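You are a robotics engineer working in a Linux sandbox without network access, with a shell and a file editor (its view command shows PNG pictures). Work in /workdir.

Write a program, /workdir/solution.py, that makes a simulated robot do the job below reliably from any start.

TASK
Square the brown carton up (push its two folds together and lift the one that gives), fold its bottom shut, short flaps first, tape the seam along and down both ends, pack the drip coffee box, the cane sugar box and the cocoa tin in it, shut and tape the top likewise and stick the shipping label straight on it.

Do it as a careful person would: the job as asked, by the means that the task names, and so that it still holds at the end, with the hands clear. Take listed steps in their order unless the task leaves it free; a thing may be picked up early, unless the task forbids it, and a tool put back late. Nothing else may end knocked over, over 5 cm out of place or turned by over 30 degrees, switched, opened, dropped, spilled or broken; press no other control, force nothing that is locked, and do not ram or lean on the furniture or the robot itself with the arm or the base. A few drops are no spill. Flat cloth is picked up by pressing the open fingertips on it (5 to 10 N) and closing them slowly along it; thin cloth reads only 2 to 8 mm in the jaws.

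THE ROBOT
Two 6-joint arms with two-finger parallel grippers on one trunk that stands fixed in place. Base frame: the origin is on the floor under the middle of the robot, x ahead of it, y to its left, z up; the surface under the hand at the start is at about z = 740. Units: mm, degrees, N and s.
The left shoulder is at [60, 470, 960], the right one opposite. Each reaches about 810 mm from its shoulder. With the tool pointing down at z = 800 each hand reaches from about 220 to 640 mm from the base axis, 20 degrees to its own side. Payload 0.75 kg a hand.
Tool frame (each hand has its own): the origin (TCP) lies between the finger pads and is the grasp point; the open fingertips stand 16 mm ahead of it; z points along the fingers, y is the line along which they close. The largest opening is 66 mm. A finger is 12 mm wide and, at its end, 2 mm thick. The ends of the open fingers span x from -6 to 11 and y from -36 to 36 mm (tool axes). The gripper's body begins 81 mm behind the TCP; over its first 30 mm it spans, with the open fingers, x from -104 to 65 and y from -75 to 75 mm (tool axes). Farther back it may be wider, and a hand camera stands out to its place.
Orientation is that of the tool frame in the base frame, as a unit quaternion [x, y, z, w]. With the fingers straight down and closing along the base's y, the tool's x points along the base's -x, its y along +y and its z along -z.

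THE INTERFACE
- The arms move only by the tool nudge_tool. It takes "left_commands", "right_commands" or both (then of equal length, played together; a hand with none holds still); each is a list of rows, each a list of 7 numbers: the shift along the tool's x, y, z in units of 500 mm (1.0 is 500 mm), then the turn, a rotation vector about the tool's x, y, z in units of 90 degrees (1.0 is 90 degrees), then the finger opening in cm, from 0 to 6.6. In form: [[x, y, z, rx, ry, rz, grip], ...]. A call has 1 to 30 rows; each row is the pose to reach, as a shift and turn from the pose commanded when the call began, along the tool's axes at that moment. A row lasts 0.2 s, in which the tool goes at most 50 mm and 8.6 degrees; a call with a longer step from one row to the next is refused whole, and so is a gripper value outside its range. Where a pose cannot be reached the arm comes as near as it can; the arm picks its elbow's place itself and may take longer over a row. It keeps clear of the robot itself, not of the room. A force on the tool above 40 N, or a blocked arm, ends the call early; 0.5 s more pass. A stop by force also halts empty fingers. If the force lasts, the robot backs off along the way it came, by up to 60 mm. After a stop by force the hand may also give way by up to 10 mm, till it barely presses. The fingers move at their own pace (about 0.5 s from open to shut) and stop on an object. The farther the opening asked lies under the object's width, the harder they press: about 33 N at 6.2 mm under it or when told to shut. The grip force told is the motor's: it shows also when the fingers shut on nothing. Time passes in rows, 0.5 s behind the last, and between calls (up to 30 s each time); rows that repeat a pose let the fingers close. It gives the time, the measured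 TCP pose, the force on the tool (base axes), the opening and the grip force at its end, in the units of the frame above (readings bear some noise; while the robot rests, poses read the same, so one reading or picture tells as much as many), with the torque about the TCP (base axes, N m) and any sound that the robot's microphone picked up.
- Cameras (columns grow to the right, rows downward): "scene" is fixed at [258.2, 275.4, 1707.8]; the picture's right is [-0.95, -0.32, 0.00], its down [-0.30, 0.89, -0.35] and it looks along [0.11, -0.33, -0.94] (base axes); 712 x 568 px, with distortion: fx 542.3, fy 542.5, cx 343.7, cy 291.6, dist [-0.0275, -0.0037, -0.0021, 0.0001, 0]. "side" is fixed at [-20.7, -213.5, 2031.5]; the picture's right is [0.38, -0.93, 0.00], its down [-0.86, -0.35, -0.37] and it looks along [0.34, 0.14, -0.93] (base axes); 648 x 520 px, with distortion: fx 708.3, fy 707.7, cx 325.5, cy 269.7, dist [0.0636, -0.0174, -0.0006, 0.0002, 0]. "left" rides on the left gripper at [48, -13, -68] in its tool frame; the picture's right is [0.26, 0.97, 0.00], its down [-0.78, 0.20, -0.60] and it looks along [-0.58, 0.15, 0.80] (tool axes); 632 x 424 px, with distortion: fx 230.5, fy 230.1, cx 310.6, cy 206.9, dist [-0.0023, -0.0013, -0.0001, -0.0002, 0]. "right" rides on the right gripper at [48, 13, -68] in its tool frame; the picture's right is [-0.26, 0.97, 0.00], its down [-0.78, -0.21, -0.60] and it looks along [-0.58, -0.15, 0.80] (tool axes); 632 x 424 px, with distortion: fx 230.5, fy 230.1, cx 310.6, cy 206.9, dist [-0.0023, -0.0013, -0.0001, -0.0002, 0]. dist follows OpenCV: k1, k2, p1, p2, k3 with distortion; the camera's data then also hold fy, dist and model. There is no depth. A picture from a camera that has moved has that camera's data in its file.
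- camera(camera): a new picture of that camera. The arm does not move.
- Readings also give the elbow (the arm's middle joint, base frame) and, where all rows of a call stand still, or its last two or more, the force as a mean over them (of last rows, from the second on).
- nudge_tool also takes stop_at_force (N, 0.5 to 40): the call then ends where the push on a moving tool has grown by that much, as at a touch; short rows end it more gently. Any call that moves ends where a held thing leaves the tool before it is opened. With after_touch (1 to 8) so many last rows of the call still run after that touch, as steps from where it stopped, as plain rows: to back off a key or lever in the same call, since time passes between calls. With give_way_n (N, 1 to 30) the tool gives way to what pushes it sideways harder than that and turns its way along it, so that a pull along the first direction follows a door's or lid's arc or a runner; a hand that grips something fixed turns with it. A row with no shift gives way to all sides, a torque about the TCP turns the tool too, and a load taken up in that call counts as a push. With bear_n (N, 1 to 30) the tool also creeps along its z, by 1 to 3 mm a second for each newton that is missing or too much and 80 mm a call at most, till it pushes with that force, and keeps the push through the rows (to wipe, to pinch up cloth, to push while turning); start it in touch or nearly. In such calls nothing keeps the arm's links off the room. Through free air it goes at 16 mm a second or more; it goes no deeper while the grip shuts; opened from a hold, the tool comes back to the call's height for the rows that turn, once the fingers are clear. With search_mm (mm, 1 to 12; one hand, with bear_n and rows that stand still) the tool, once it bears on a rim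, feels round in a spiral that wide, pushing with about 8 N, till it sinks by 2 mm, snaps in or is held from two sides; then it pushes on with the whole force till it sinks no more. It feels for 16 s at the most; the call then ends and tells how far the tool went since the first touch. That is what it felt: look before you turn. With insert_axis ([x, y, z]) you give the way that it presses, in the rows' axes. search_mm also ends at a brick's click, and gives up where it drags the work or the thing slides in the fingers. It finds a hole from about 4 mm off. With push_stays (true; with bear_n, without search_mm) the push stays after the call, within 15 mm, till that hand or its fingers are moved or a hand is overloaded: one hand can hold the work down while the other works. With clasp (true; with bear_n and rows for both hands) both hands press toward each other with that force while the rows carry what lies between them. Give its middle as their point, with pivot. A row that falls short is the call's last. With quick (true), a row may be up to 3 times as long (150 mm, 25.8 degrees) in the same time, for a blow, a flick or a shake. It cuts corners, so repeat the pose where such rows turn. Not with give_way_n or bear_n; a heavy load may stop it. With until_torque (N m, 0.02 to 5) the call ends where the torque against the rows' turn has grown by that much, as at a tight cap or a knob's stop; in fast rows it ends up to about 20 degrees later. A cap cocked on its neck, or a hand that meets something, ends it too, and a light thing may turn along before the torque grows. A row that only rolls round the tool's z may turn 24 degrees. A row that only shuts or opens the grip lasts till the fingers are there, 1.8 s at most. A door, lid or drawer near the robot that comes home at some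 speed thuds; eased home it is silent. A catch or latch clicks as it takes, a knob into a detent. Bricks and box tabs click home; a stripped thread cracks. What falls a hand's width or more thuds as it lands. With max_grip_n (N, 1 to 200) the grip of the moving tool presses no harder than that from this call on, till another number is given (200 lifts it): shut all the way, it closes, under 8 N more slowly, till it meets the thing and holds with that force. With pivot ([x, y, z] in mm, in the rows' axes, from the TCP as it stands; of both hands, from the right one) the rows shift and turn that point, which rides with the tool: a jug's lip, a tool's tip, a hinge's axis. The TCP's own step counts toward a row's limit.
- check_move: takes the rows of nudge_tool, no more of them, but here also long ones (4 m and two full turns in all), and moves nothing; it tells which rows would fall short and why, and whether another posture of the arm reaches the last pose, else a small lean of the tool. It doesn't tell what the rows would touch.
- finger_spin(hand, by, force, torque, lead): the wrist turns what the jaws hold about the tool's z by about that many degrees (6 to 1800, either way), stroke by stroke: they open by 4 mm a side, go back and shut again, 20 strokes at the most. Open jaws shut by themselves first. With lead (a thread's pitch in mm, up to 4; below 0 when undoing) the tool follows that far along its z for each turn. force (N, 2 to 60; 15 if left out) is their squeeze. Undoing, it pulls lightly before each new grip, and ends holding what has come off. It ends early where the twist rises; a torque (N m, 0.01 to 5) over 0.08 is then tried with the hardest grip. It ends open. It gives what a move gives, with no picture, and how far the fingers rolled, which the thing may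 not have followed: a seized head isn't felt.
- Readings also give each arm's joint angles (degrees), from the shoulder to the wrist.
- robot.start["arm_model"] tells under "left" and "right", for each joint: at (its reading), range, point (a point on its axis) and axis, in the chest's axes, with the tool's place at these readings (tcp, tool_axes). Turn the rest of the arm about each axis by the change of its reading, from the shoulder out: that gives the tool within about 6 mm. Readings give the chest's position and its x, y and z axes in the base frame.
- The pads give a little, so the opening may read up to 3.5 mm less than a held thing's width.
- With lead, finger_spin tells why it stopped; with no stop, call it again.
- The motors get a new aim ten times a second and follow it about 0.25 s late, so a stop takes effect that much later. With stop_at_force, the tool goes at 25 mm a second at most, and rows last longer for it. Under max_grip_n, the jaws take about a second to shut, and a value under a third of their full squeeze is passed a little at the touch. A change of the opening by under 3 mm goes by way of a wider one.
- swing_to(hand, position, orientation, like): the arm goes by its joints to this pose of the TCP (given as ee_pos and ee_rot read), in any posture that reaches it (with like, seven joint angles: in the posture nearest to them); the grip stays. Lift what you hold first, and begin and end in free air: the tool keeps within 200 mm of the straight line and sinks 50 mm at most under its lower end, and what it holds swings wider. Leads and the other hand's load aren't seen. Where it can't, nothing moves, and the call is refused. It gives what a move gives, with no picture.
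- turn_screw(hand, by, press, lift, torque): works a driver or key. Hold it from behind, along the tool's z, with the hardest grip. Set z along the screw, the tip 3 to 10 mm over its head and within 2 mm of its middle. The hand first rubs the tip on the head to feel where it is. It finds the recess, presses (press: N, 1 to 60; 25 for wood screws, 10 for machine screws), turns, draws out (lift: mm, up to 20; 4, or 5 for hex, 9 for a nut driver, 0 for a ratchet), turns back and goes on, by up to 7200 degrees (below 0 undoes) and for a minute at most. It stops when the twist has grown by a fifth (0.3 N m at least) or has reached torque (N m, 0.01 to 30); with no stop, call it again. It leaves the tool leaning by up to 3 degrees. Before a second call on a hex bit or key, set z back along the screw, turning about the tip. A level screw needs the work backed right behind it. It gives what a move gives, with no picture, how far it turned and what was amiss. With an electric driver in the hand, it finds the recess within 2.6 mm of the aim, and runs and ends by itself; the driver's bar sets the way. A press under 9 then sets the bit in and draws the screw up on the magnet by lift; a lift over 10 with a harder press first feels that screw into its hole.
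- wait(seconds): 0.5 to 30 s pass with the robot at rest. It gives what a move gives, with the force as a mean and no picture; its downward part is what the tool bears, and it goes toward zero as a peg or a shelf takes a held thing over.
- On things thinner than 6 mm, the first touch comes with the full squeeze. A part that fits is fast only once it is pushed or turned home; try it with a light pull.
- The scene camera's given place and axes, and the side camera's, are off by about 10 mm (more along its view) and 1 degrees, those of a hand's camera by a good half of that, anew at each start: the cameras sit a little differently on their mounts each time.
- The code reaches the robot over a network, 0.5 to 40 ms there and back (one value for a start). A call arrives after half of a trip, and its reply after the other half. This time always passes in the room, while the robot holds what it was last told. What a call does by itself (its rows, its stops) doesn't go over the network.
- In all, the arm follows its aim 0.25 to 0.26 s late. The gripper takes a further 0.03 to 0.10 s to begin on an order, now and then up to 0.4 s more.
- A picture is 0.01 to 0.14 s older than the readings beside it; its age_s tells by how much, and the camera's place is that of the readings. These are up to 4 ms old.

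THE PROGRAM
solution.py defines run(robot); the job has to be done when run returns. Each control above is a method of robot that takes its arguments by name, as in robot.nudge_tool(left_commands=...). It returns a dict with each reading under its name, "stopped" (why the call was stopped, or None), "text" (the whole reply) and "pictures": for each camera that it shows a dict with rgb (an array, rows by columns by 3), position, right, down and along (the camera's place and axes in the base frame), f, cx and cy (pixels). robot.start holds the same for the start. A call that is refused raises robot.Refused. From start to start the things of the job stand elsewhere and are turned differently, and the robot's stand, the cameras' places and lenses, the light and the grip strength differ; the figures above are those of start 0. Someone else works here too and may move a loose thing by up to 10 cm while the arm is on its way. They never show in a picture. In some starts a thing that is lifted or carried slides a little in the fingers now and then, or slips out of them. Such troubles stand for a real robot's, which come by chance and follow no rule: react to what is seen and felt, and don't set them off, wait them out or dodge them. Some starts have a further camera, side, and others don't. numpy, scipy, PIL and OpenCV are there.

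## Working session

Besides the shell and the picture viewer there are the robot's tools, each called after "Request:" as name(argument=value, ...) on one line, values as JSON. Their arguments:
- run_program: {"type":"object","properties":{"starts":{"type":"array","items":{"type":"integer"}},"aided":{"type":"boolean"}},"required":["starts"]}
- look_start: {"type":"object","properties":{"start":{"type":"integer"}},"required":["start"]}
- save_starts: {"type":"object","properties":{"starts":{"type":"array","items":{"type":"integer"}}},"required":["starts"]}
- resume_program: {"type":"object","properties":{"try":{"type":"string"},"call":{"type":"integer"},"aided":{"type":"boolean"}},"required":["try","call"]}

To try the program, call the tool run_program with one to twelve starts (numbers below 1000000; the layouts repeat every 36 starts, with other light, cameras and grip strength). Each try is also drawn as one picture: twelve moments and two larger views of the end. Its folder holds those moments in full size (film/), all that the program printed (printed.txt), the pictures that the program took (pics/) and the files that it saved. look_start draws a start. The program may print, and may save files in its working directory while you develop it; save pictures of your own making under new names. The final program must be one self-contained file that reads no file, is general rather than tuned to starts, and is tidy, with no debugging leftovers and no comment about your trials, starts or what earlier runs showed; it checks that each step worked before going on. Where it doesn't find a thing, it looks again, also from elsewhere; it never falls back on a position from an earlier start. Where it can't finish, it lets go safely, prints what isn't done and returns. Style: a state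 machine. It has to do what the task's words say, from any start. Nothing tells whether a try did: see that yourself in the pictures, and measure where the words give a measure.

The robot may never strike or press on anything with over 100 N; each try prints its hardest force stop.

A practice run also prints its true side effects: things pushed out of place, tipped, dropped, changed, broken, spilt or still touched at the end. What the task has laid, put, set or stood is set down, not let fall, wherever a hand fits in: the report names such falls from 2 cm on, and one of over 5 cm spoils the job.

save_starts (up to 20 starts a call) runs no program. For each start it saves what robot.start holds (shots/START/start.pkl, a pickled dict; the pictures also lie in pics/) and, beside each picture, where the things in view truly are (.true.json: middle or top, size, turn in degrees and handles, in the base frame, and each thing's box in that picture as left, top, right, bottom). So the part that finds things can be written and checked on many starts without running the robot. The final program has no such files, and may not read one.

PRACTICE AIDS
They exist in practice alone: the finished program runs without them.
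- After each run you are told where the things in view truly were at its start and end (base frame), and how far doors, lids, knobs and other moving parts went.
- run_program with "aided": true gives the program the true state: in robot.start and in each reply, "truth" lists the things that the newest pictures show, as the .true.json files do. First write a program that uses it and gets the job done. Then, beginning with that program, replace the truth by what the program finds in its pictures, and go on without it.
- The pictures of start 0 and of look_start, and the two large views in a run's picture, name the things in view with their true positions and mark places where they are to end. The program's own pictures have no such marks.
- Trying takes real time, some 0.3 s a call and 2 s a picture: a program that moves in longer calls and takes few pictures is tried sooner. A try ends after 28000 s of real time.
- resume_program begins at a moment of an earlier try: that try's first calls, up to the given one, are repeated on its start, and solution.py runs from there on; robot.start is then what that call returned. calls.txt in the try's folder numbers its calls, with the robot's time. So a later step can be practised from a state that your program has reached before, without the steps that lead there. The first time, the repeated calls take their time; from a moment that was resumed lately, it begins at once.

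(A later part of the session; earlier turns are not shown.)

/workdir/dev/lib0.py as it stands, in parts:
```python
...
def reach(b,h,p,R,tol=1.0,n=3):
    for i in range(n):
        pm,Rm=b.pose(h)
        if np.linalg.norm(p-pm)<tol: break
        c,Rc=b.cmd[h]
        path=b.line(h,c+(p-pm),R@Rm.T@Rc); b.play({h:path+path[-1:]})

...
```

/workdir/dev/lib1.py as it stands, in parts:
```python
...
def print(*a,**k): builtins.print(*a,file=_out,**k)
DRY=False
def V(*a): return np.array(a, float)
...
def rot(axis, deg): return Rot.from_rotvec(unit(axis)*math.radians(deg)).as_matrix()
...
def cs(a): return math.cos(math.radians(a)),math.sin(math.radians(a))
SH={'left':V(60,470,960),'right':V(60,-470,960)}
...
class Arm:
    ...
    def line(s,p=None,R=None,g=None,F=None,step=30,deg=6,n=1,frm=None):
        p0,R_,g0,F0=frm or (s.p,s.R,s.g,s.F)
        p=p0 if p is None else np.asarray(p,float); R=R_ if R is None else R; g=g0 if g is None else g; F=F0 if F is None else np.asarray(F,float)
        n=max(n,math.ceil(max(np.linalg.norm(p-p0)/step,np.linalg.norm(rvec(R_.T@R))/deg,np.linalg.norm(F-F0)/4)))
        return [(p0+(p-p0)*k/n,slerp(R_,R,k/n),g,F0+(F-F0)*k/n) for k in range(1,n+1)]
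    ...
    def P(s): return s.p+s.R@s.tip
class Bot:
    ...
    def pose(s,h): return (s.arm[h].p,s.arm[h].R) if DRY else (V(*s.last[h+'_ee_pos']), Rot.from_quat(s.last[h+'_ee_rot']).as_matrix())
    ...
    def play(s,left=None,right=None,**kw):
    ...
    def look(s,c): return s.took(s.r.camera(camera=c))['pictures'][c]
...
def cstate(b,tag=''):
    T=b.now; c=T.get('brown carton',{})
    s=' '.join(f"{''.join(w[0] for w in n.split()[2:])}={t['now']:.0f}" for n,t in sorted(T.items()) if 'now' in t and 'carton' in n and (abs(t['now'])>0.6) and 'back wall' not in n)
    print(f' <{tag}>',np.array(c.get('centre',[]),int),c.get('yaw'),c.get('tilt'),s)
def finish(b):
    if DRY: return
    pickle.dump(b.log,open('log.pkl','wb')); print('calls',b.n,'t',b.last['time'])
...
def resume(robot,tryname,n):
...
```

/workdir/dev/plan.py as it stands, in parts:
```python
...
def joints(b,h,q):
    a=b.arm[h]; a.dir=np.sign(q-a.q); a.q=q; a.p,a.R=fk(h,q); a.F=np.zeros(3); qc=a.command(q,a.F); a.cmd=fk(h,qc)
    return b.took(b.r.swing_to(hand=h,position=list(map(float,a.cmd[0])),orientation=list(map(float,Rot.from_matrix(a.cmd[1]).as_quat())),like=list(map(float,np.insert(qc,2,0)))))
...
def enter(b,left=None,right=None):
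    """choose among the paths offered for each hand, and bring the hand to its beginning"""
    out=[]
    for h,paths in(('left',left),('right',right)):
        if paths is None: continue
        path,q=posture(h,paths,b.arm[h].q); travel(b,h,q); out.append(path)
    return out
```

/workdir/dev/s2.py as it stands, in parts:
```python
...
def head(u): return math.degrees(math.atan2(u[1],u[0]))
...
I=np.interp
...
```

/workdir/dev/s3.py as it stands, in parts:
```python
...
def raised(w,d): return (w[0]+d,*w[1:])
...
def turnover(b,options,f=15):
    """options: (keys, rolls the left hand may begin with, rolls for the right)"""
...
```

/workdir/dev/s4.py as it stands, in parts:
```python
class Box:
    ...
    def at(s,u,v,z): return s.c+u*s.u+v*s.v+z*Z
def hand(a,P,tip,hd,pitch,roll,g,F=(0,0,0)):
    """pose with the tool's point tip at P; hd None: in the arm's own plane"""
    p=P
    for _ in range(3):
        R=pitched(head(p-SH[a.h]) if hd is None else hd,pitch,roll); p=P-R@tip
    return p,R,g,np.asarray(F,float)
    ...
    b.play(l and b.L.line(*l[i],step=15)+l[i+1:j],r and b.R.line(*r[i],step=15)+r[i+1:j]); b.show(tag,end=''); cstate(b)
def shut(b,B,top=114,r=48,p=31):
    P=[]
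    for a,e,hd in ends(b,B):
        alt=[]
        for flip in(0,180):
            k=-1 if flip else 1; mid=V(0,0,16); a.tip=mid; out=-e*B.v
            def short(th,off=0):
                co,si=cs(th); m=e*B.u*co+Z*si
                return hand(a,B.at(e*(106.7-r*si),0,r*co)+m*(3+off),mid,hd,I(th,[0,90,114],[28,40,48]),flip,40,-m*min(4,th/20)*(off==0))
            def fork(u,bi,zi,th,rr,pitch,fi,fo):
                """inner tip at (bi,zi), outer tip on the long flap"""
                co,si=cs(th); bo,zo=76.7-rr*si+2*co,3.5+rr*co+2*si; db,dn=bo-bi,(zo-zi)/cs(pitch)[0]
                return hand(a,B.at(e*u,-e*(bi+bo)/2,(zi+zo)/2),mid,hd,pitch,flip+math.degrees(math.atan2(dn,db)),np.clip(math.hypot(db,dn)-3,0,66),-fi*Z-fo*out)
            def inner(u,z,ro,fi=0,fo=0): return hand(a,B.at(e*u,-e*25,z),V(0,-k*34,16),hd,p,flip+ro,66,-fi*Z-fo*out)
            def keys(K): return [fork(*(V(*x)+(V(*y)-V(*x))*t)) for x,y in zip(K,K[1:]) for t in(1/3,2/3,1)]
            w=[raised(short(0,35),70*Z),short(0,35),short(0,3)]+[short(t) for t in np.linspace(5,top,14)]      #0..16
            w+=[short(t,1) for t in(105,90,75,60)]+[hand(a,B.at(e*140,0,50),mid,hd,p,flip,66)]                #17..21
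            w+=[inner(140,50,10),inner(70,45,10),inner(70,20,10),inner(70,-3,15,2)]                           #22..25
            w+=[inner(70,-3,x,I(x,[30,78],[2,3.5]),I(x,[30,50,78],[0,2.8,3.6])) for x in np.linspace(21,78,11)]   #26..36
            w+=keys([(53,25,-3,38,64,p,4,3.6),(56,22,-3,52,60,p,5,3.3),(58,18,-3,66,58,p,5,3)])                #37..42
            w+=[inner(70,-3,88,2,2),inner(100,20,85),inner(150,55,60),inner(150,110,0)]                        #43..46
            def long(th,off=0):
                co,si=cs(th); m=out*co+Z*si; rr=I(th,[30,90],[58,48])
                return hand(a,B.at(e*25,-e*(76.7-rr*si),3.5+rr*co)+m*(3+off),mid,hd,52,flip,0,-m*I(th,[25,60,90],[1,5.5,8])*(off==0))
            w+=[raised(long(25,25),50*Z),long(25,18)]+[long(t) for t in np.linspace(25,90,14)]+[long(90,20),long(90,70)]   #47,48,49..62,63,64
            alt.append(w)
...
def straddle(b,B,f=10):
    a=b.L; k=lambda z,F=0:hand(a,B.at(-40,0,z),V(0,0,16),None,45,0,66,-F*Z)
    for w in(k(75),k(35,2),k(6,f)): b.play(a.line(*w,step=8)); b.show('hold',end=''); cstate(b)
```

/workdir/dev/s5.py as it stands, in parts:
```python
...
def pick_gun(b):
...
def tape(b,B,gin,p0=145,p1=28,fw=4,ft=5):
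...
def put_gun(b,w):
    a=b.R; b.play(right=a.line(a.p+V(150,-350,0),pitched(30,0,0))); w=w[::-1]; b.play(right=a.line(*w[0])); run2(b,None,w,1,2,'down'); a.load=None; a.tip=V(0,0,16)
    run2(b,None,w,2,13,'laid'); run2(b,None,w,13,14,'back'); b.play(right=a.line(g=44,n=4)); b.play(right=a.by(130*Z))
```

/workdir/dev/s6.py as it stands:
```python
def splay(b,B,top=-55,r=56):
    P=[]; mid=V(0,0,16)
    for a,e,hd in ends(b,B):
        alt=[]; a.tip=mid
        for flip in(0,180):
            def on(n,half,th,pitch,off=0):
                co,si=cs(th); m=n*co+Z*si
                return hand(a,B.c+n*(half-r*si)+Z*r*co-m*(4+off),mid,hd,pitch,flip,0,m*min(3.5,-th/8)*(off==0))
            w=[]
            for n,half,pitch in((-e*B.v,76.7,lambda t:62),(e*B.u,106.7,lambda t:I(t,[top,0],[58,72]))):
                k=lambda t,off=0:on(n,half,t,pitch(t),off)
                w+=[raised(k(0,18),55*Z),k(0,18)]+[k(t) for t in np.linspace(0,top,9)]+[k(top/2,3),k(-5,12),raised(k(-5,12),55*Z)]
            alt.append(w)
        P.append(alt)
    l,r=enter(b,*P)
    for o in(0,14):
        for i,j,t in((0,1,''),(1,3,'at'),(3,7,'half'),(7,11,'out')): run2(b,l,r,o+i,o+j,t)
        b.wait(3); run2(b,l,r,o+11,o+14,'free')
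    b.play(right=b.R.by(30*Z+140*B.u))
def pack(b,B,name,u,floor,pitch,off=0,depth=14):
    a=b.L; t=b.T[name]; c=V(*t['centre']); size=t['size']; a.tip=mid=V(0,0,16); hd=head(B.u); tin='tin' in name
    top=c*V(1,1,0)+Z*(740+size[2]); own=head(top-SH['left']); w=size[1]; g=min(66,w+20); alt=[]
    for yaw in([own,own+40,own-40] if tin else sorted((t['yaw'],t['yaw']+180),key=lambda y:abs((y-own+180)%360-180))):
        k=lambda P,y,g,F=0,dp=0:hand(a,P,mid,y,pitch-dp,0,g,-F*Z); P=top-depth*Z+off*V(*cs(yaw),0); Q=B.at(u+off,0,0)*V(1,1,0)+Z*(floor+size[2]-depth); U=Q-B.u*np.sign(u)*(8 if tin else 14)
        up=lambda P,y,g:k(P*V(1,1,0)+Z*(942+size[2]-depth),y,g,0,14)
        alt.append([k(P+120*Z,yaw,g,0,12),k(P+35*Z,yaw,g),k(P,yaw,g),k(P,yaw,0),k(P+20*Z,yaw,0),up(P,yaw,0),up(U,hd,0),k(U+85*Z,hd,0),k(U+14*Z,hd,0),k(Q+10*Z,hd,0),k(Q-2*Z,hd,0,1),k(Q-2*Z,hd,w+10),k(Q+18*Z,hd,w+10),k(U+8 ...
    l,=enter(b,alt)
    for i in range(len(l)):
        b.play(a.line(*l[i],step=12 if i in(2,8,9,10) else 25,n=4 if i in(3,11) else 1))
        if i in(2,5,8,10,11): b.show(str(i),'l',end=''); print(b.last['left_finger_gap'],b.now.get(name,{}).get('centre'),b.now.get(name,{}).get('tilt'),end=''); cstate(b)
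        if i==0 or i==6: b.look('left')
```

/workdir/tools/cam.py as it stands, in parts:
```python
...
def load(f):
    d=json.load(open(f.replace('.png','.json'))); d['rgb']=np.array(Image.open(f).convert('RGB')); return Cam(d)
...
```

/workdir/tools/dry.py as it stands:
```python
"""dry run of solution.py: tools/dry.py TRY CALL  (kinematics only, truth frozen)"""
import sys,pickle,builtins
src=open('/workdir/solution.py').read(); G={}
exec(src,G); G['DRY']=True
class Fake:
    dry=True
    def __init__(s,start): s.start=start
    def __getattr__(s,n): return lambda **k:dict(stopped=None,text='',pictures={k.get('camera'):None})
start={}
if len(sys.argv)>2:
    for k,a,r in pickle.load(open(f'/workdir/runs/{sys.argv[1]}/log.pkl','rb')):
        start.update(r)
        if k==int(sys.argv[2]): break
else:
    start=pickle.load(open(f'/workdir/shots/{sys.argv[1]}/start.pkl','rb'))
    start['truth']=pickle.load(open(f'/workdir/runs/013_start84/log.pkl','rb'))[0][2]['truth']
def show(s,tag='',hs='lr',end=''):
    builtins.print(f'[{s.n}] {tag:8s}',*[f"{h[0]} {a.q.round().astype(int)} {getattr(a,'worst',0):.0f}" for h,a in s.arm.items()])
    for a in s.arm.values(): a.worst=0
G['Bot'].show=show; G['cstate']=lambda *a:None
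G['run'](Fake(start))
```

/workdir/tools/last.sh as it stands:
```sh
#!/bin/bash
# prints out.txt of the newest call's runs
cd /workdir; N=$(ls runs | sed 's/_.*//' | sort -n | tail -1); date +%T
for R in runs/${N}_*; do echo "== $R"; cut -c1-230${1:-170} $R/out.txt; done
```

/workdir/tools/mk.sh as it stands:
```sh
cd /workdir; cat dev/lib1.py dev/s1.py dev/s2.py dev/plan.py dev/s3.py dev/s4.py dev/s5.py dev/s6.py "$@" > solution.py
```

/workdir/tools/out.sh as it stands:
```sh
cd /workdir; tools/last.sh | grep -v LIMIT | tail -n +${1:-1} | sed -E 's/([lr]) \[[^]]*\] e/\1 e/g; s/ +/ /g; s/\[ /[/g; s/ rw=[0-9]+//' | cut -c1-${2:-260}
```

```bash
cd /workdir
cat tools/cam.py; python3 - <<'E'
import sys; sys.path.insert(0,'tools')
import numpy as np, pickle, cv2
ims=[]
for s in range(0,36,2):
    st=pickle.load(open(f'shots/{s}/start.pkl','rb')); p=st['pictures']['scene']
    xs=np.arange(850,50,-4.); ys=np.arange(750,-750,-4.)
    Yg,Xg=np.meshgrid(ys,xs); P=np.stack([Xg,Yg,0*Xg+740],-1)-np.array(p['position'])
    d=P@np.array(p['along']); u=p['cx']+p['f']*(P@np.array(p['right']))/d; v=p['cy']+p['f']*(P@np.array(p['down']))/d
    im=cv2.remap(np.ascontiguousarray(p['rgb'][:,:,::-1]),u.astype('f4'),v.astype('f4'),1)
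    for y in(400,0): cv2.line(im,(int((750-y)/4),0),(int((750-y)/4),200),(0,255,0))
    cv2.line(im,(0,int((850-250)/4)),(375,int((850-250)/4)),(0,255,0)); cv2.putText(im,str(s),(3,14),0,.5,(0,0,255)); ims.append(im)
cv2.imwrite('view/m.png',np.vstack([np.hstack(ims[i:i+3]) for i in range(0,18,3)]))
E
```

```text
exec(open('/workdir/dev/lib0.py').read())
from PIL import Image
from scipy.optimize import least_squares
class Cam:
    def __init__(s,d):
        s.p=V(*d['position']); M=np.column_stack([d['right'],d['down'],d['along']]); u,_,vt=np.linalg.svd(M); s.R=u@vt
        s.K=np.array([[d['f'],0,d['cx']],[0,d['fy'],d['cy']],[0,0,1.]]); s.dist=V(*d['dist']); s.rgb=d.get('rgb')
    def moved(s,x):
        import copy; c=copy.copy(s); c.p=s.p+x[:3]; c.R=Rot.from_rotvec(np.radians(x[3:])).as_matrix()@s.R; return c
    def proj(s,P):
        Q=(np.asarray(P,float)-s.p)@s.R; z=np.maximum(Q[...,2],1e-3); x=Q[...,0]/z; y=Q[...,1]/z; r=np.minimum(x*x+y*y,4); k=s.dist
        f=1+k[0]*r+k[1]*r*r
        return np.stack([s.K[0,0]*(x*f+2*k[2]*x*y+k[3]*(r+2*x*x))+s.K[0,2], s.K[1,1]*(y*f+k[2]*(r+2*y*y)+2*k[3]*x*y)+s.K[1,2]],-1)
    def ray(s,uv):
        n=cv2.undistortPoints(np.asarray(uv,float).reshape(-1,1,2),s.K,s.dist).reshape(-1,2)
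        return np.c_[n,np.ones(len(n))]@s.R.T
    def onz(s,uv,z):
        d=s.ray(uv); return s.p+d*((z-s.p[2])/d[:,2])[:,None]
    def ortho(s,o,ex,ey,w,h,res=1.):
        u,v=np.meshgrid((np.arange(int(w/res))*res-w/2),(np.arange(int(h/res))*res-h/2))
        P=o+u[...,None]*ex+v[...,None]*ey; m=s.proj(P).astype(np.float32)
        return cv2.remap(s.rgb,m[...,0],m[...,1],cv2.INTER_CUBIC)
def load(f):
    d=json.load(open(f.replace('.png','.json'))); d['rgb']=np.array(Image.open(f).convert('RGB')); return Cam(d)
def corners(t):
    s=V(*t['size'])/2; R=rot(Z,t['yaw'])
    return V(*t['centre'])+np.array([[a,b,c] for a in(-1,1) for b in(-1,1) for c in(-1,1)])*s@R.T
def grid(im,res,step=20):
    im=im.copy(); h,w=im.shape[:2]
    for k in range(-30,31):
        x=int(w/2+k*step/res); y=int(h/2+k*step/res)
        for yy in range(-30,31):
            cv2.circle(im,(x,int(h/2+yy*step/res)),2 if k and yy else 3,(0,0,255),-1)
        cv2.putText(im,str(k*step),(x-10,12),0,.4,(255,0,0)); cv2.putText(im,str(k*step),(0,y+4),0,.4,(255,0,0))
    return im
```

View /workdir/view/m.png

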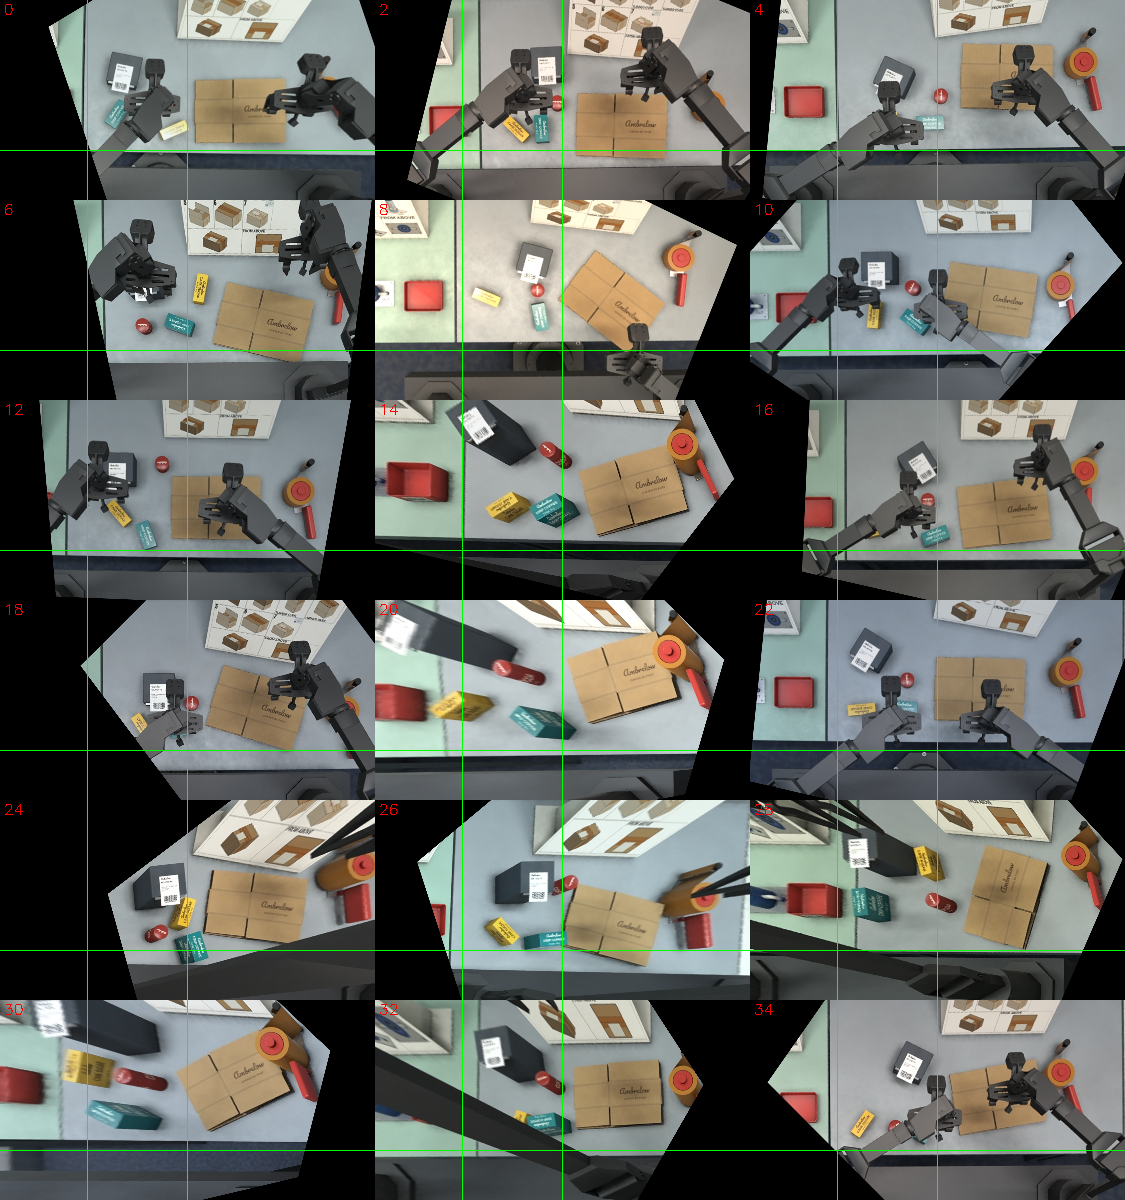

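```bash
cd /workdir; python3 - <<'E'
s=open('dev/s6.py').read()
a=s.index('def pack')
s=s[:a]+'''GOODS={'drip coffee box':V(105,52,42),'cane sugar box':V(108,42,30),'cocoa tin':V(54,54,40)}
class Rect:
    def __init__(s,c,yaw,half): s.c=V(c[0],c[1],0); s.yaw=yaw; s.half=V(*half[:2]); s.R=rot(Z,yaw)
    def dist(s,P):
        d=abs(((P-s.c)@s.R)[...,:2])-s.half
        return np.linalg.norm(np.maximum(d,0),axis=-1)+np.minimum(d.max(-1),0)
    def rim(s): return s.c+np.array([[i*s.half[0],j*s.half[1],0] for i in(-1,-.5,0,.5,1) for j in(-1,0,1)])@s.R.T
    def gap(s,o): return min(s.dist(o.rim()).min(),o.dist(s.rim()).min())
def spare_room(r,C,H,others):
    """how much room a good at r leaves for the work at C, and has for the fingers"""
    u=V(*cs(H),0); lane=Rect(C-90*u,H,(190,85)); flaps=min(Rect(C,H,h).dist(r.c) for h in((150,75),(105,110)))
    return min(r.gap(lane)-10,flaps-125,585-np.linalg.norm((r.c-SH['left'])[:2]),*[r.gap(o)-25 for o in others])
def rects(b,but=None):
    return [Rect(t['centre'],t['yaw'],V(*t['size'])/2+(15 if n=='label feeder' else 0)) for n,t in b.T.items() if n!=but and(n in GOODS or n=='label feeder')]
def park(b,C,H):
    for name in sorted(GOODS,key=lambda n:-b.T[n]['centre'][1]):
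        t=b.T[name]; half=GOODS[name]/2; others=rects(b,name)
        if spare_room(Rect(t['centre'],t['yaw'],half),C,H,[])>0: continue
        c=[Rect((x,y),yaw,half) for x in range(330,580,15) for y in range(190,400,15) for yaw in(-90,-45,0)]
        r=max(c,key=lambda r:min(spare_room(r,C,H,others),425-r.rim()[:,1].max(),r.rim()[:,0].min()-295,12)+(r.c[1]-r.c[0]*.3)/100)
        print('park',name,t['centre'],r.c,r.yaw,spare_room(r,C,H,others))
        carry(b,name,r.c+740*Z,r.yaw,(85,70,55,42),870,0,r.c*0); b.T[name]=dict(t,centre=list(r.c),yaw=r.yaw)
def carry(b,name,Q0,hd,pitches,over,off,slide,depth=14):
    a=b.L; t=b.T[name]; c=V(*t['centre']); size=GOODS[name]; a.tip=mid=V(0,0,16); tin='tin' in name
    top=c*V(1,1,0)+Z*(740+size[2]); own=head(top-SH['left']); w=size[1]; g=min(66,w+20); alt=[]
    for pitch in pitches:
      for yaw in([own,own+40,own-40] if tin else sorted((t['yaw'],t['yaw']+180),key=lambda y:abs((y-own+180)%360-180))):
        k=lambda P,y,g,F=0,dp=0:hand(a,P,mid,y,pitch-dp,0,g,-F*Z); P=top-depth*Z+off*V(*cs(yaw),0); Q=Q0+off*V(*cs(hd),0)+Z*(size[2]-depth); U=Q-slide
        up=lambda P,y,g:k(P*V(1,1,0)+Z*(over+size[2]-depth),y,g,0,I(pitch,[55,70],[0,14]))
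        alt.append([k(P+120*Z,yaw,g,0,12),k(P+35*Z,yaw,g),k(P,yaw,g),k(P,yaw,0),k(P+20*Z,yaw,0),up(P,yaw,0),up(U,hd,0),k(U+85*Z,hd,0),k(U+14*Z,hd,0),k(Q+10*Z,hd,0),k(Q-2*Z,hd,0,1),k(Q-2*Z,hd,w+10),k(Q+18*Z,hd,w+10),k(U+85*Z,hd,w+10),up(U,hd,w+10)])
    l,=enter(b,alt)
    for i in range(len(l)):
        b.play(a.line(*l[i],step=12 if i in(2,8,9,10) else 25,n=4 if i in(3,11) else 1))
        if i in(10,11): b.show(str(i),'l',end=''); print(b.last['left_finger_gap'],b.now.get(name,{}).get('centre'),b.now.get(name,{}).get('tilt'),end=''); cstate(b)
def pack(b,B,name,u,floor,pitch,off=0):
    carry(b,name,B.at(u,0,floor-B.c[2]),head(B.u),[pitch],942,off,B.u*(8 if u>0 else -14))
'''
open('dev/s6.py','w').write(s)
s=open('dev/s4.py').read()
s=s.replace("def shut(b,B,top=114,r=48,p=31):","def shut(b,B,top=114,r=48,p=31,th0=0,v0=25):")
s=s.replace("I(th,[0,90,114],[28,40,48]),flip,40,-m*min(4,th/20)*(off==0))","I(th,[-30,0,90,114],[22,28,40,48]),flip,40,-m*min(4,(th-th0)/20)*(off==0))")
s=s.replace("def inner(u,z,ro,fi=0,fo=0): return hand(a,B.at(e*u,-e*25,z)","def inner(u,z,ro,fi=0,fo=0,v=25): return hand(a,B.at(e*u,-e*v,z)")
s=s.replace("w=[raised(short(0,35),70*Z),short(0,35),short(0,3)]+[short(t) for t in np.linspace(5,top,14)]","w=[raised(short(th0,35),70*Z),short(th0,35),short(th0,3)]+[short(t) for t in np.linspace(th0+5,top,14)]")
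s=s.replace("for t in(105,90,75,60)]","for t in(100,90,75,60)]")
s=s.replace("inner(140,50,10),inner(70,45,10),inner(70,20,10),inner(70,-3,15,2)]","inner(150,50,10,v=v0),inner(70,45,10,v=v0),inner(70,20,10,v=v0),inner(70,-3,15,2,v0>25)]")
open('dev/s4.py','w').write(s)
E
cat > dev/e18.py <<'E'
def flip(b,c,u,c3):
    hd=head(u); rs=(-160,-135,-45,-20,0,20,45,135,160,180)
    turnover(b,[([(c,hd,0,p),(c*V(.5,.5,0)+c3*V(.5,.5,0)+921*Z,-65,0,10),(c3*V(1,1,0)+921*Z,-65,k,10),(c3-Z,-56,k,25)],rs,rs) for k in(180,-180) for p in(15,28)])
def run(robot):
    b=resume(robot,'044_start120',162)
    try:
        c2=V(364,-60,866.5); c3=V(375,-15,795); H=-56; b.things=[(c2,H,(108,78),925)]
        for a in(b.L,b.R): joints(b,a.h,a.q.copy())
        park(b,c3,H)
        flip(b,c2,V(*cs(H),0),c3); c,u=pose(b,c3,H); cstate(b); assert c[2]<800
        b.things=[(c,head(u),(108,78),925)]; splay(b,Box(c,u,845)); c,u=pose(b,c3,H); B=Box(c,u,845); b.things=[(c,head(u),(150,110),925)]
        pack(b,B,'drip coffee box',-42,747,85,28); pack(b,B,'cane sugar box',-42,789,85,28); pack(b,B,'cocoa tin',55,747,70); b.look('left'); c,u=pose(b,c3,H)
        shut(b,Box(c,u,845),104,th0=-30,v0=48); c,u=pose(b,c3,H); straddle(b,Box(c,u,845),7); c,u=pose(b,c3,H)
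        assert DRY or min(b.T[f'brown carton {s} top flap']['now'] for s in('front','back'))>80
    finally: finish(b)
E
tools/mk.sh dev/e18.py; time python3 tools/dry.py 044_start120 162 2>&1 | grep -v '^66' | cut -c1-120 | grep -E 'park|ROOM|CLEAR|LIMIT|Error|short|pinch|long|hold| at'
```

```text
park cane sugar box [403.0, 263.0, 755.0] [375. 385.   0.] 0 43.425141578224
[234] at       l [50 29 81  0 42  0] 509 r [ 48  21  94  31  56 -80] 483
[240] at       l [ 57  15 100   0  47   0] 466 r [ 38  33  72  18  72 -79] 538
NOT CLEAR left ('thing', np.float64(0.8333333333333333), array([381.5, 173.9, 934.3])) [57.2 12.2 93.1  0.  55.3  0. ] [
[304] at       l [ 57  13 144   0 -45   0] 242 r [  19   43   83   70   80 -125] 497
[305] short    l [ 57  22 117   0  -4   0] 367 r [  33   39   85   54   60 -109] 490
[314] pinch    l [ 54  21 124   0 -23 -81] 340 r [ 29  36  95  69  65 -43] 452
[315] pinch    l [ 55  22 124   0 -25 -80] 337 r [ 29  37  93  69  65 -44] 458
[323] long     l [ 53  21 100   0  21   0] 439 r [ 40  25  93  44  57 -95] 459
[324] long     l [ 54  23 101   0  18   0] 433 r [ 40  29  90  45  56 -97] 467
[325] long     l [ 54  25 102   0  14   0] 428 r [ 40  32  91  46  54 -99] 468
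[329] hold     l [ 57  15 108   0  12   0] 433 r [ 27  23  82  39  75 -96] 493
[330] hold     l [ 57  19 111   0   5   0] 400 r [ 27  23  82  39  75 -96] 0
[331] hold     l [ 57  23 112   0   1   0] 391 r [ 27  23  82  39  75 -96] 0
real	0m28.640s
user	0m24.917s
sys	0m0.520s
```

```bash
cd /workdir; sed -i 's/raised(k(-5,12),55\*Z)/raised(k(-5,12),70*Z)/; s/range(330,580,15) for y in range(190,400,15)/range(330,580,20) for y in range(210,400,20)/; s/(150,110),925/(150,110),915/' dev/s6.py dev/e18.py; tools/mk.sh dev/e18.py
```

```text
(no output)
```

Request:
resume_program(try="044_start120", call=162, aided=true)

```text
start 120: the program crashed; ended at 545 s after 186 calls; force stops 0; side effects: mo carton left top is still touched; picture: runs/046_start120/film.png
truly, at the start (base frame, mm): brown carton middle [433.0, -47.0, 742.0], turned -90.0 degrees; drip coffee box middle [317.0, 152.0, 761.0], turned -160.0 degrees; brown carton inside top [388.0, -47.0, 818.0], turned -90.0 degrees; cane sugar box middle [403.0, 263.0, 755.0], turned -139.0 degrees; cocoa tin middle [599.0, 94.0, 760.0], turned 92.0 degrees; shipping label middle [531.0, 258.0, 815.0], turned -90.0 degrees; brown carton front bottom flap middle [344.0, -47.0, 742.0], turned to 0.0 degrees (shut 90.0, open 0.0); brown carton left bottom flap middle [348.0, -17.0, 748.0], turned to 0.0 degrees (shut 90.0, open 0.0); brown carton back bottom flap middle [344.0, -197.0, 751.0], turned to 0.0 degrees (shut 90.0, open 0.0); brown carton left wall middle [433.0, -17.0, 748.0], turned to 2.0 degrees (shut 90.0, open 0.0); brown carton back wall middle [433.0, -197.0, 751.0], turned to 178.0 degrees (shut 90.0, open 0.0); brown carton left top flap middle [518.0, -17.0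, 748.0], turned to 0.0 degrees (shut 90.0, open 0.0); brown carton front top flap middle [522.0, -47.0, 742.0], turned to 0.0 degrees (shut 90.0, open 0.0); brown carton back top flap middle [522.0, -197.0, 751.0], turned to 0.0 degrees (shut 90.0, open 0.0); label feeder middle [564.0, 258.0, 777.0], turned -90.0 degrees
truly, at the end (base frame, mm): brown carton middle [453.0, 145.0, 792.0], turned -52.0 degrees; drip coffee box middle [368.0, 134.0, 768.0], turned 130.0 degrees; cane sugar box middle [370.0, 131.0, 804.0], turned -50.0 degrees; cocoa tin middle [430.0, 58.0, 767.0], turned -4.0 degrees; shipping label middle [531.0, 258.0, 815.0], turned -90.0 degrees; brown carton left top flap middle [350.0, 151.0, 832.0], turned to 101.5 degrees (shut 90.0, open 0.0); brown carton left wall middle [326.0, 180.0, 792.0], turned to 89.4 degrees (shut 90.0, open 0.0); brown carton left bottom flap middle [350.0, 151.0, 745.0], turned to 89.7 degrees (shut 90.0, open 0.0); brown carton front top flap middle [463.0, 153.0, 879.0], turned to -20.9 degrees (shut 90.0, open 0.0); brown carton back top flap middle [324.0, 41.0, 879.0], turned to -17.6 degrees (shut 90.0, open 0.0); brown carton back wall middle [333.0, 48.0, 792.0], turned to 90.6 degrees (shut 90.0, open 0.0); brown carton front bottom flap middle [423.0, 121.0, 742.0], turned to 90.0 degrees (shut 90.0, open 0.0); brown carton back bottom flap middle [363.0, 72.0, 742.0], turned to 90.0 degrees (shut 90.0, open 0.0); brown carton right top flap middle [440.0, 37.0, 861.0], turned to 54.9 degrees (shut 90.0, open 0.0); brown carton right bottom flap middle [435.0, 43.0, 745.0], turned to 89.7 degrees (shut 90.0, open 0.0); brown carton right wall middle [459.0, 13.0, 792.0], turned to 89.4 degrees (shut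 90.0, open 0.0)
truly, parts that move: brown carton front bottom flap turns from 90 (shut) to 0 (open) degrees: 0 at the start, 0 to 90.2 on the way, 90 at the end; brown carton left bottom flap turns from 90 (shut) to 0 (open) degrees: 0 at the start, 0 to 90 on the way, 89.7 at the end; brown carton back bottom flap turns from 90 (shut) to 0 (open) degrees: 0 at the start, 0 to 90.3 on the way, 90 at the end; brown carton left wall turns from 90 (shut) to 0 (open) degrees: 2 at the start, 2 to 89.4 on the way, 89.4 at the end; brown carton back wall turns from 90 (shut) to 0 (open) degrees: 178 at the start, 90.6 to 178 on the way, 90.6 at the end; brown carton left top flap turns from 90 (shut) to 0 (open) degrees: 0 at the start, -57.3 to 104.3 on the way, 101.5 at the end; brown carton front top flap turns from 90 (shut) to 0 (open) degrees: 0 at the start, -51.1 to 1.3 on the way, -20.9 at the end; brown carton back top flap turns from 90 (shut) to 0 (open) degrees: 0 at the start, -46.2 to 0.8 on the way, -17.6 at the end
Traceback (most recent call last):
  File "solution.py", line 619, in run
    assert DRY or min(b.T[f'brown carton {s} top flap']['now'] for s in('front','back'))>80
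           ^^^^^^^^^^^^^^^^^^^^^^^^^^^^^^^^^^^^^^^^^^^^^^^^^^^^^^^^^^^^^^^^^^^^^^^^^^^^^^^^
AssertionError
```

```bash
cd /workdir; tools/out.sh 1 200 | sed -E 's/ (bbf|fbf|lbf|rbf|lw)=[0-9]+//g' | grep -v -E 'cross|\] (carry|half|at|out|free) '
```

```text
21:19:30
== runs/046_start120
park cane sugar box [403.0, 263.0, 755.0] [370. 390. 0.] 0 50.17978451684999
[176] 10 l e[-2.5 2.2 3.4] F[-4 2 15]41.5 [367.0, 394.0, 755.0] 1 <> [300 -102 866] -56.0 90 ftf=1
[177] 11 l e[-2.4 2.2 -1. ] F[1 -1 2]52.4 [368.0, 394.0, 755.0] 0 <> [300 -102 866] -56.0 90 ftf=1
park drip coffee box [317.0, 152.0, 761.0] [370. 290. 0.] 0 13.345159646423468
[192] 10 l e[-0.4 2.1 2.1] F[-2 0 12]50.2 [364.0, 295.0, 761.0] 0 <> [300 -102 866] -56.0 90 btf=1
[193] 11 l e[-0.9 2.8 -2.1] F[1 0 1]62.7 [364.0, 295.0, 761.0] 0 <> [300 -102 866] -56.0 90 btf=1
park cocoa tin [599.0, 94.0, 760.0] [490. 390. 0.] -90 5.0
[208] 10 l e[0.4 0.1 3.3] F[-5 1 8]53.4 [488.0, 391.0, 761.0] 2 <> [300 -102 866] -56.0 90 btf=1 ftf=1
[209] 11 l e[0. 0.6 -0.3] F[-3 -1 2]63.6 [489.0, 391.0, 760.0] 0 <> [300 -102 866] -56.0 90 btf=1 ftf=1
[220] clasp l e[1.5 0.3 1.6] F[-12 22 3] r e[2. -3.7 3.4] F[12 -17 0] <> [303 -107 867] -57.0 90 btf=1
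 <free> [444 35 792] -54.0 90 btf=1 ftf=1
[382.2 -11.3 792. ] -53.89254870824813 -53.3981603913741
 <> [444 35 792] -54.0 90 btf=1 ftf=1
[237] l e[-1.9 -2.1 0.6] F[-4 5 -1] r e[0.8 1.5 1.4] F[-4 -4 0] <> [444 35 792] -54.0 90 btf=1 ftf=1
[243] l e[-1.3 0.5 1.7] F[4 -5 0] r e[1.5 0.2 -0.3] F[-6 -4 -1] <> [443 32 792] -55.0 90 btf=-23 ftf=-26
[377.6 -6.3 792. ] -54.494029885758906 -53.85007204861824
[266] 10 l e[0.9 -0.3 2.9] F[0 0 8]50.6 [355.0, 32.0, 768.0] 1 <> [440 39 792] -55.0 90 btf=-23 ftf=-26 ltf=-30
[267] 11 l e[-0.9 2.3 -5.4] F[0 0 1]61.6 [355.0, 32.0, 768.0] 0 <> [440 39 792] -55.0 90 btf=-23 ftf=-26 ltf=-30
[282] 10 l e[1.1 -2.4 1.4] F[0 2 7]41.4 [357.0, 29.0, 804.0] 1 <> [440 39 792] -55.0 90 btf=-23 ftf=-26 ltf=-30
[283] 11 l e[-0.7 1.6 -7.7] F[1 -1 0]51.6 [357.0, 29.0, 804.0] 0 <> [440 39 792] -55.0 90 btf=-23 ftf=-26 ltf=-30
[298] 10 l e[1.2 0.6 2.8] F[-2 2 7]53.4 [413.0, -46.0, 767.0] 0 <> [440 39 792] -55.0 90 btf=-23 ftf=-26 rtf=-32
[299] 11 l e[-1.8 1.8 -3.2] F[-4 3 3]64.3 [413.0, -46.0, 767.0] 0 <> [440 39 792] -55.0 90 btf=-23 ftf=-26 rtf=-32
[377.6 -6.3 792. ] -54.494029885758906 -53.85007204861824
[311] l e[-1.6 0.1 -1.6] F[0 0 1] r e[-0. -0.1 0.7] F[0 1 2] <> [440 39 792] -55.0 90 btf=-23 ftf=-26 ltf=-30 rtf=-32
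[312] l e[-1.9 -0.1 0.7] F[1 -1 2] r e[-0.1 -0.6 1.3] F[-3 0 1] <> [440 39 792] -55.0 90 btf=-23 ftf=-26 ltf=-30 rtf=-32
[314] short l e[4.1 -0.5 5.5] F[0 0 8] r e[2.6 -0.1 1.9] F[-4 -3 6] <> [442 38 792] -56.0 90 btf=-23 ftf=-26 ltf=104 rtf=97
[316] back l e[1.4 2.1 -0.2] F[2 -4 -2] r e[0.5 0.7 3.7] F[0 0 -2] <> [442 38 792] -56.0 90 btf=-23 ftf=-26 ltf=60 rtf=55
[317] l e[-2.5 -1.3 -1.9] F[2 -4 -2] r e[1.3 -0.2 3.6] F[-6 -2 2] <> [442 38 792] -56.0 90 btf=-23 ftf=-26 ltf=60 rtf=55
[318] l e[-0.3 2.1 -1.1] F[2 -4 -2] r e[-0.5 0.9 3.4] F[5 2 -3] <> [442 38 792] -56.0 90 btf=-23 ftf=-26 ltf=60 rtf=55
[319] over l e[-2.2 0.8 0.8] F[-2 4 2] r e[1.7 1.3 6.5] F[4 1 1] <> [450 53 792] -67.0 90 btf=-21 ftf=-21 ltf=60 rtf=55
[320] down l e[-6.1 -3. -0.5] F[0 0 3] r e[-1.4 0.7 -0.2] F[-4 -4 1] <> [453 64 792] -66.0 90 btf=-20 ftf=-21 ltf=102 rtf=55
[321] roll l e[-5.2 -4.4 1.1] F[1 1 1] r e[1.4 -3.8 -4.4] F[-3 -2 -3] <> [458 80 801] -61.0 90 btf=-17 ftf=-21 ltf=102 rtf=55
[322] roll l e[-8.2 -3.1 -3.4] F[1 2 -1] r e[3.4 -6.1 -6.3] F[-4 -5 1] <> [463 110 806] -51.0 90 btf=-13 ftf=-21 ltf=104 rtf=55
[323] pinch l e[-8.4 -2.3 -7.6] F[2 0 5] r e[2. -5.8 -7.8] F[-5 -3 2] <> [456 123 792] -49.0 90 btf=-15 ftf=-21 ltf=99 rtf=55
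[324] pinch l e[-6.5 -0.4 -7.9] F[2 -1 4] r e[1. -5.2 -8.6] F[-5 -2 1] <> [456 123 792] -49.0 90 btf=-18 ftf=-21 ltf=98 rtf=55
[332] long l e[-7.3 -3.9 -5.5] F[0 -1 2] r e[3.1 -1.3 -1.3] F[-4 -2 0] <> [454 145 792] -49.0 90 btf=-18 ftf=-21 ltf=61 rtf=55
[333] long l e[-10.7 0.3 -13.6] F[2 0 2] r e[2.1 -2.8 -7.3] F[-5 -4 1] <> [454 145 792] -49.0 90 btf=-18 ftf=-21 ltf=61 rtf=55
[334] long l e[-19.9 -10.5 -0.5] F[-8 0 18] r e[-1.7 -8. -15.7] F[0 0 3] <> [454 145 792] -49.0 90 btf=-30 ftf=-21 ltf=61 rtf=55
[392.5 96.6 792. ] -51.38282252637121 -50.649979409786035
[342] hold l e[0.7 -0.5 -2.2] F[3 -4 -1] r e[1.7 -0.9 6. ] F[1 1 -2] <> [453 145 792] -51.0 90 btf=-18 ftf=-21 ltf=61 rtf=55
[343] hold l e[0.3 3.7 -5. ] F[0 0 2] r e[1.9 -0.9 6.5] F[0 0 -2] <> [453 145 792] -51.0 90 btf=-18 ftf=-21 ltf=69 rtf=55
[344] hold l e[-3.1 5.5 -9.4] F[2 0 4] r e[2. -0.7 6.6] F[2 1 -1] <> [453 145 792] -52.0 90 btf=-18 ftf=-21 ltf=101 rtf=55
[393. 96.4 792. ] -51.552554670829274 -51.24473745651911
calls 348 t 545.2
```

```bash
cd /workdir; sed -n 300,311p runs/046_start120/calls.txt | tr '\n' ';'; python3 - <<'E'
s=open('dev/s4.py').read()
s=s.replace("th0=0,v0=25):","th0=0,v0=44):")
s=s.replace("inner(150,50,10,v=v0),inner(70,45,10,v=v0),inner(70,20,10,v=v0),inner(70,-3,15,2,v0>25)]","inner(150,50,10,v=v0),inner(70,45,10,v=v0-2),inner(70,20,10,v=v0/2+14),inner(70,-3,15,2,v0>50)]")
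open('dev/s4.py','w').write(s)
E
cat > dev/e19.py <<'E'
def run(robot):
    b=resume(robot,'046_start120',306)
    try:
        c3=V(375,-15,795); H=-56
        for a in(b.L,b.R): joints(b,a.h,a.q.copy())
        c,u=V(377.6,-6.3,792),V(*cs(-54.2),0); b.things=[(c,head(u),(150,110),915)]
        shut(b,Box(c,u,845),104,th0=-30,v0=68); c,u=pose(b,c3,H); straddle(b,Box(c,u,845),7); c,u=pose(b,c3,H)
        if not DRY and min(b.T[f'brown carton {s} top flap']['now'] for s in('front','back'))<80: return
        B=Box(c,u,839); b.things=[(B.c,head(u),(108,78),855)]
        gin,w=pick_gun(b); tape(b,B,gin); put_gun(b,w); c,u=pose(b,c3,H); b.look('left'); cstate(b)
    finally: finish(b)
E
tools/mk.sh dev/e19.py; python3 tools/dry.py 046_start120 306 2>&1 | cut -c1-120 | grep -E 'ROOM|CLEAR|LIMIT|Error|hover|before|near|upright|round|down|cut|away|pin' | uniq -f1 | head -30; python3 - <<'E'
import pickle
L=pickle.load(open('/workdir/runs/046_start120/log.pkl','rb'))
for k,a,r in L:
    if k in(305,306):
        t=r.get('truth'); t=t['things'] if isinstance(t,dict) else t
        for x in t:
            if 'top flap' in x['name'] or 'left bottom' in x['name']: print(x)
E
```

```text
300 463.4 s nudge_tool;301 464.5 s nudge_tool;302 466.0 s nudge_tool;303 466.0 s camera;304 466.1 s camera;305 467.1 s wait;306 467.1 s camera;307 468.1 s wait;308 470.3 s swing_to;309 472.2 s swing_to;310 474.3 s swing_to;311 475.2 s nudge_tool;[321] down     l [ 50  21 127   0 -28 -15] 323 r [  29   35   99   70   65 -113] 437
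[324] pinch    l [ 54  20 125   0 -24 -81] 334 r [ 30  38  91  68  67 -41] 467
[325] pinch    l [ 54  21 125   0 -25 -80] 331 r [ 30  39  89  68  67 -42] 472
[354] hover    l [ 57  23 112   0   1   0] 0 r [ 16  21 124 -22 -57  63] 336
[357] before   l [ 57  23 112   0   1   0] 0 r [ 11  40 119 -25 -71  59] 356
[358] near     l [ 57  23 112   0   1   0] 0 r [ 14  39 121 -21 -72  57] 353
[372] upright  l [ 57  23 112   0   1   0] 0 r [ 39   4 124   8 -38  -1] 337
[382] pin      l [  33   49   72   65   68 -113] 524 r [ 58   8 117  37 -42 -34] 0
[399] round    l [  33   49   72   65   68 -113] 0 r [  92   65   33   85  -58 -147] 596
[401] down     l [  33   49   72   65   68 -113] 0 r [  92   63   37   83  -58 -144] 591
[402] down     l [  33   49   72   65   68 -113] 0 r [  92   64   37   83  -58 -143] 590
[403] down     l [  33   49   72   65   68 -113] 0 r [  92   65   38   82  -58 -141] 590
[404] down     l [  33   49   72   65   68 -113] 0 r [  92   66   38   81  -59 -140] 590
[405] down     l [  33   49   72   65   68 -113] 0 r [  92   68   37   81  -59 -139] 590
[406] cut      l [  33   49   72   65   68 -113] 0 r [  91   62   46   79  -59 -129] 584
[407] cut      l [  33   49   72   65   68 -113] 0 r [  90   57   53   77  -58 -121] 572
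[408] cut      l [  33   49   72   65   68 -113] 0 r [  89   52   60   75  -58 -112] 559
[409] cut      l [  33   49   72   65   68 -113] 0 r [  88   48   66   73  -57 -104] 545
[410] cut      l [  33   49   72   65   68 -113] 0 r [ 87  44  72  72 -57 -95] 531
LIMIT right [  91.8   70.5   33.3   81.5  -58.8 -140.4]
LIMIT right [  91.8   71.5   32.9   81.1  -58.9 -139.7]
LIMIT right [  91.8   72.5   32.3   80.9  -59.  -139.2]
LIMIT right [  91.5   70.2   36.3   79.8  -59.  -135.7]
[412] cut      l [  33   49   72   65   68 -113] 0 r [  91   64   46   77  -59 -127] 592
[413] cut      l [  33   49   72   65   68 -113] 0 r [  90   59   53   75  -59 -118] 572
[414] cut      l [  33   49   72   65   68 -113] 0 r [  89   55   60   74  -59 -109] 559
[415] cut      l [  33   49   72   65   68 -113] 0 r [  88   50   66   72  -58 -100] 544
[416] cut      l [  33   49   72   65   68 -113] 0 r [ 87  47  72  70 -58 -92] 530
[417] away     l [  33   49   72   65   68 -113] 0 r [  89   53   59   75  -58 -100] 554
[418] away     l [  33   49   72   65   68 -113] 0 r [  87   38   57   87  -53 -109] 559
{'name': 'brown carton right top flap', 'centre': [452.0, -109.0, 872.0], 'handles': [[461.0, -122.0, 897.0]], 'moves': 'turns', 'axis': [-0.81, -0.59, 0.0], 'pivot': [440.0, -93.0, 839.0], 'now': -31.6, 'shut_open': [90.0, 0.0]}
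{'name': 'brown carton front top flap', 'centre': [454.0, 49.0, 877.0], 'handles': [[465.0, 56.0, 904.0]], 'moves': 'turns', 'axis': [0.58, -0.81, 0.0], 'pivot': [440.0, 39.0, 843.0], 'now': -26.0, 'shut_open': [90.0, 0.0]}
{'name': 'brown carton back top flap', 'centre': [303.0, -60.0, 878.0], 'handles': [[294.0, -67.0, 905.0]], 'moves': 'turns', 'axis': [-0.58, 0.81, 0.0], 'pivot': [316.0, -51.0, 843.0], 'now': -23.4, 'shut_open': [90.0, 0.0]}
{'name': 'brown carton left top flap', 'centre': [305.0, 96.0, 872.0], 'handles': [[296.0, 108.0, 898.0]], 'moves': 'turns', 'axis': [0.81, 0.59, 0.0], 'pivot': [316.0, 81.0, 839.0], 'now': -30.3, 'shut_open': [90.0, 0.0]}
{'name': 'brown carton left bottom flap', 'centre': [338.0, 50.0, 745.0], 'handles': [[336.0, 12.0, 745.0]], 'moves': 'turns', 'axis': [-0.81, -0.59, 0.0], 'pivot': [316.0, 81.0, 746.0], 'now': 89.7, 'shut_open': [90.0, 0.0]}
{'name': 'brown carton right top flap', 'centre': [452.0, -109.0, 872.0], 'handles': [[461.0, -122.0, 897.0]], 'moves': 'turns', 'axis': [-0.81, -0.59, 0.0], 'pivot': [440.0, -93.0, 839.0], 'now': -31.6, 'shut_open': [90.0, 0.0]}
{'name': 'brown carton front top flap', 'centre': [454.0, 49.0, 877.0], 'handles': [[465.0, 56.0, 904.0]], 'moves': 'turns', 'axis': [0.58, -0.81, 0.0], 'pivot': [440.0, 39.0, 843.0], 'now': -26.0, 'shut_open': [90.0, 0.0]}
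{'name': 'brown carton back top flap', 'centre': [303.0, -60.0, 878.0], 'handles': [[294.0, -67.0, 905.0]], 'moves': 'turns', 'axis': [-0.58, 0.81, 0.0], 'pivot': [316.0, -51.0, 843.0], 'now': -23.4, 'shut_open': [90.0, 0.0]}
{'name': 'brown carton left top flap', 'centre': [305.0, 96.0, 872.0], 'handles': [[296.0, 108.0, 898.0]], 'moves': 'turns', 'axis': [0.81, 0.59, 0.0], 'pivot': [316.0, 81.0, 839.0], 'now': -30.3, 'shut_open': [90.0, 0.0]}
{'name': 'brown carton left bottom flap', 'centre': [338.0, 50.0, 745.0], 'handles': [[336.0, 12.0, 745.0]], 'moves': 'turns', 'axis': [-0.81, -0.59, 0.0], 'pivot': [316.0, 81.0, 746.0], 'now': 89.7, 'shut_open': [90.0, 0.0]}
```

```bash
cd /workdir; sed -i 's/Box(c,u,845)/Box(c,u,839)/g' dev/e19.py; tools/mk.sh dev/e19.py
```

```text
(no output)
```

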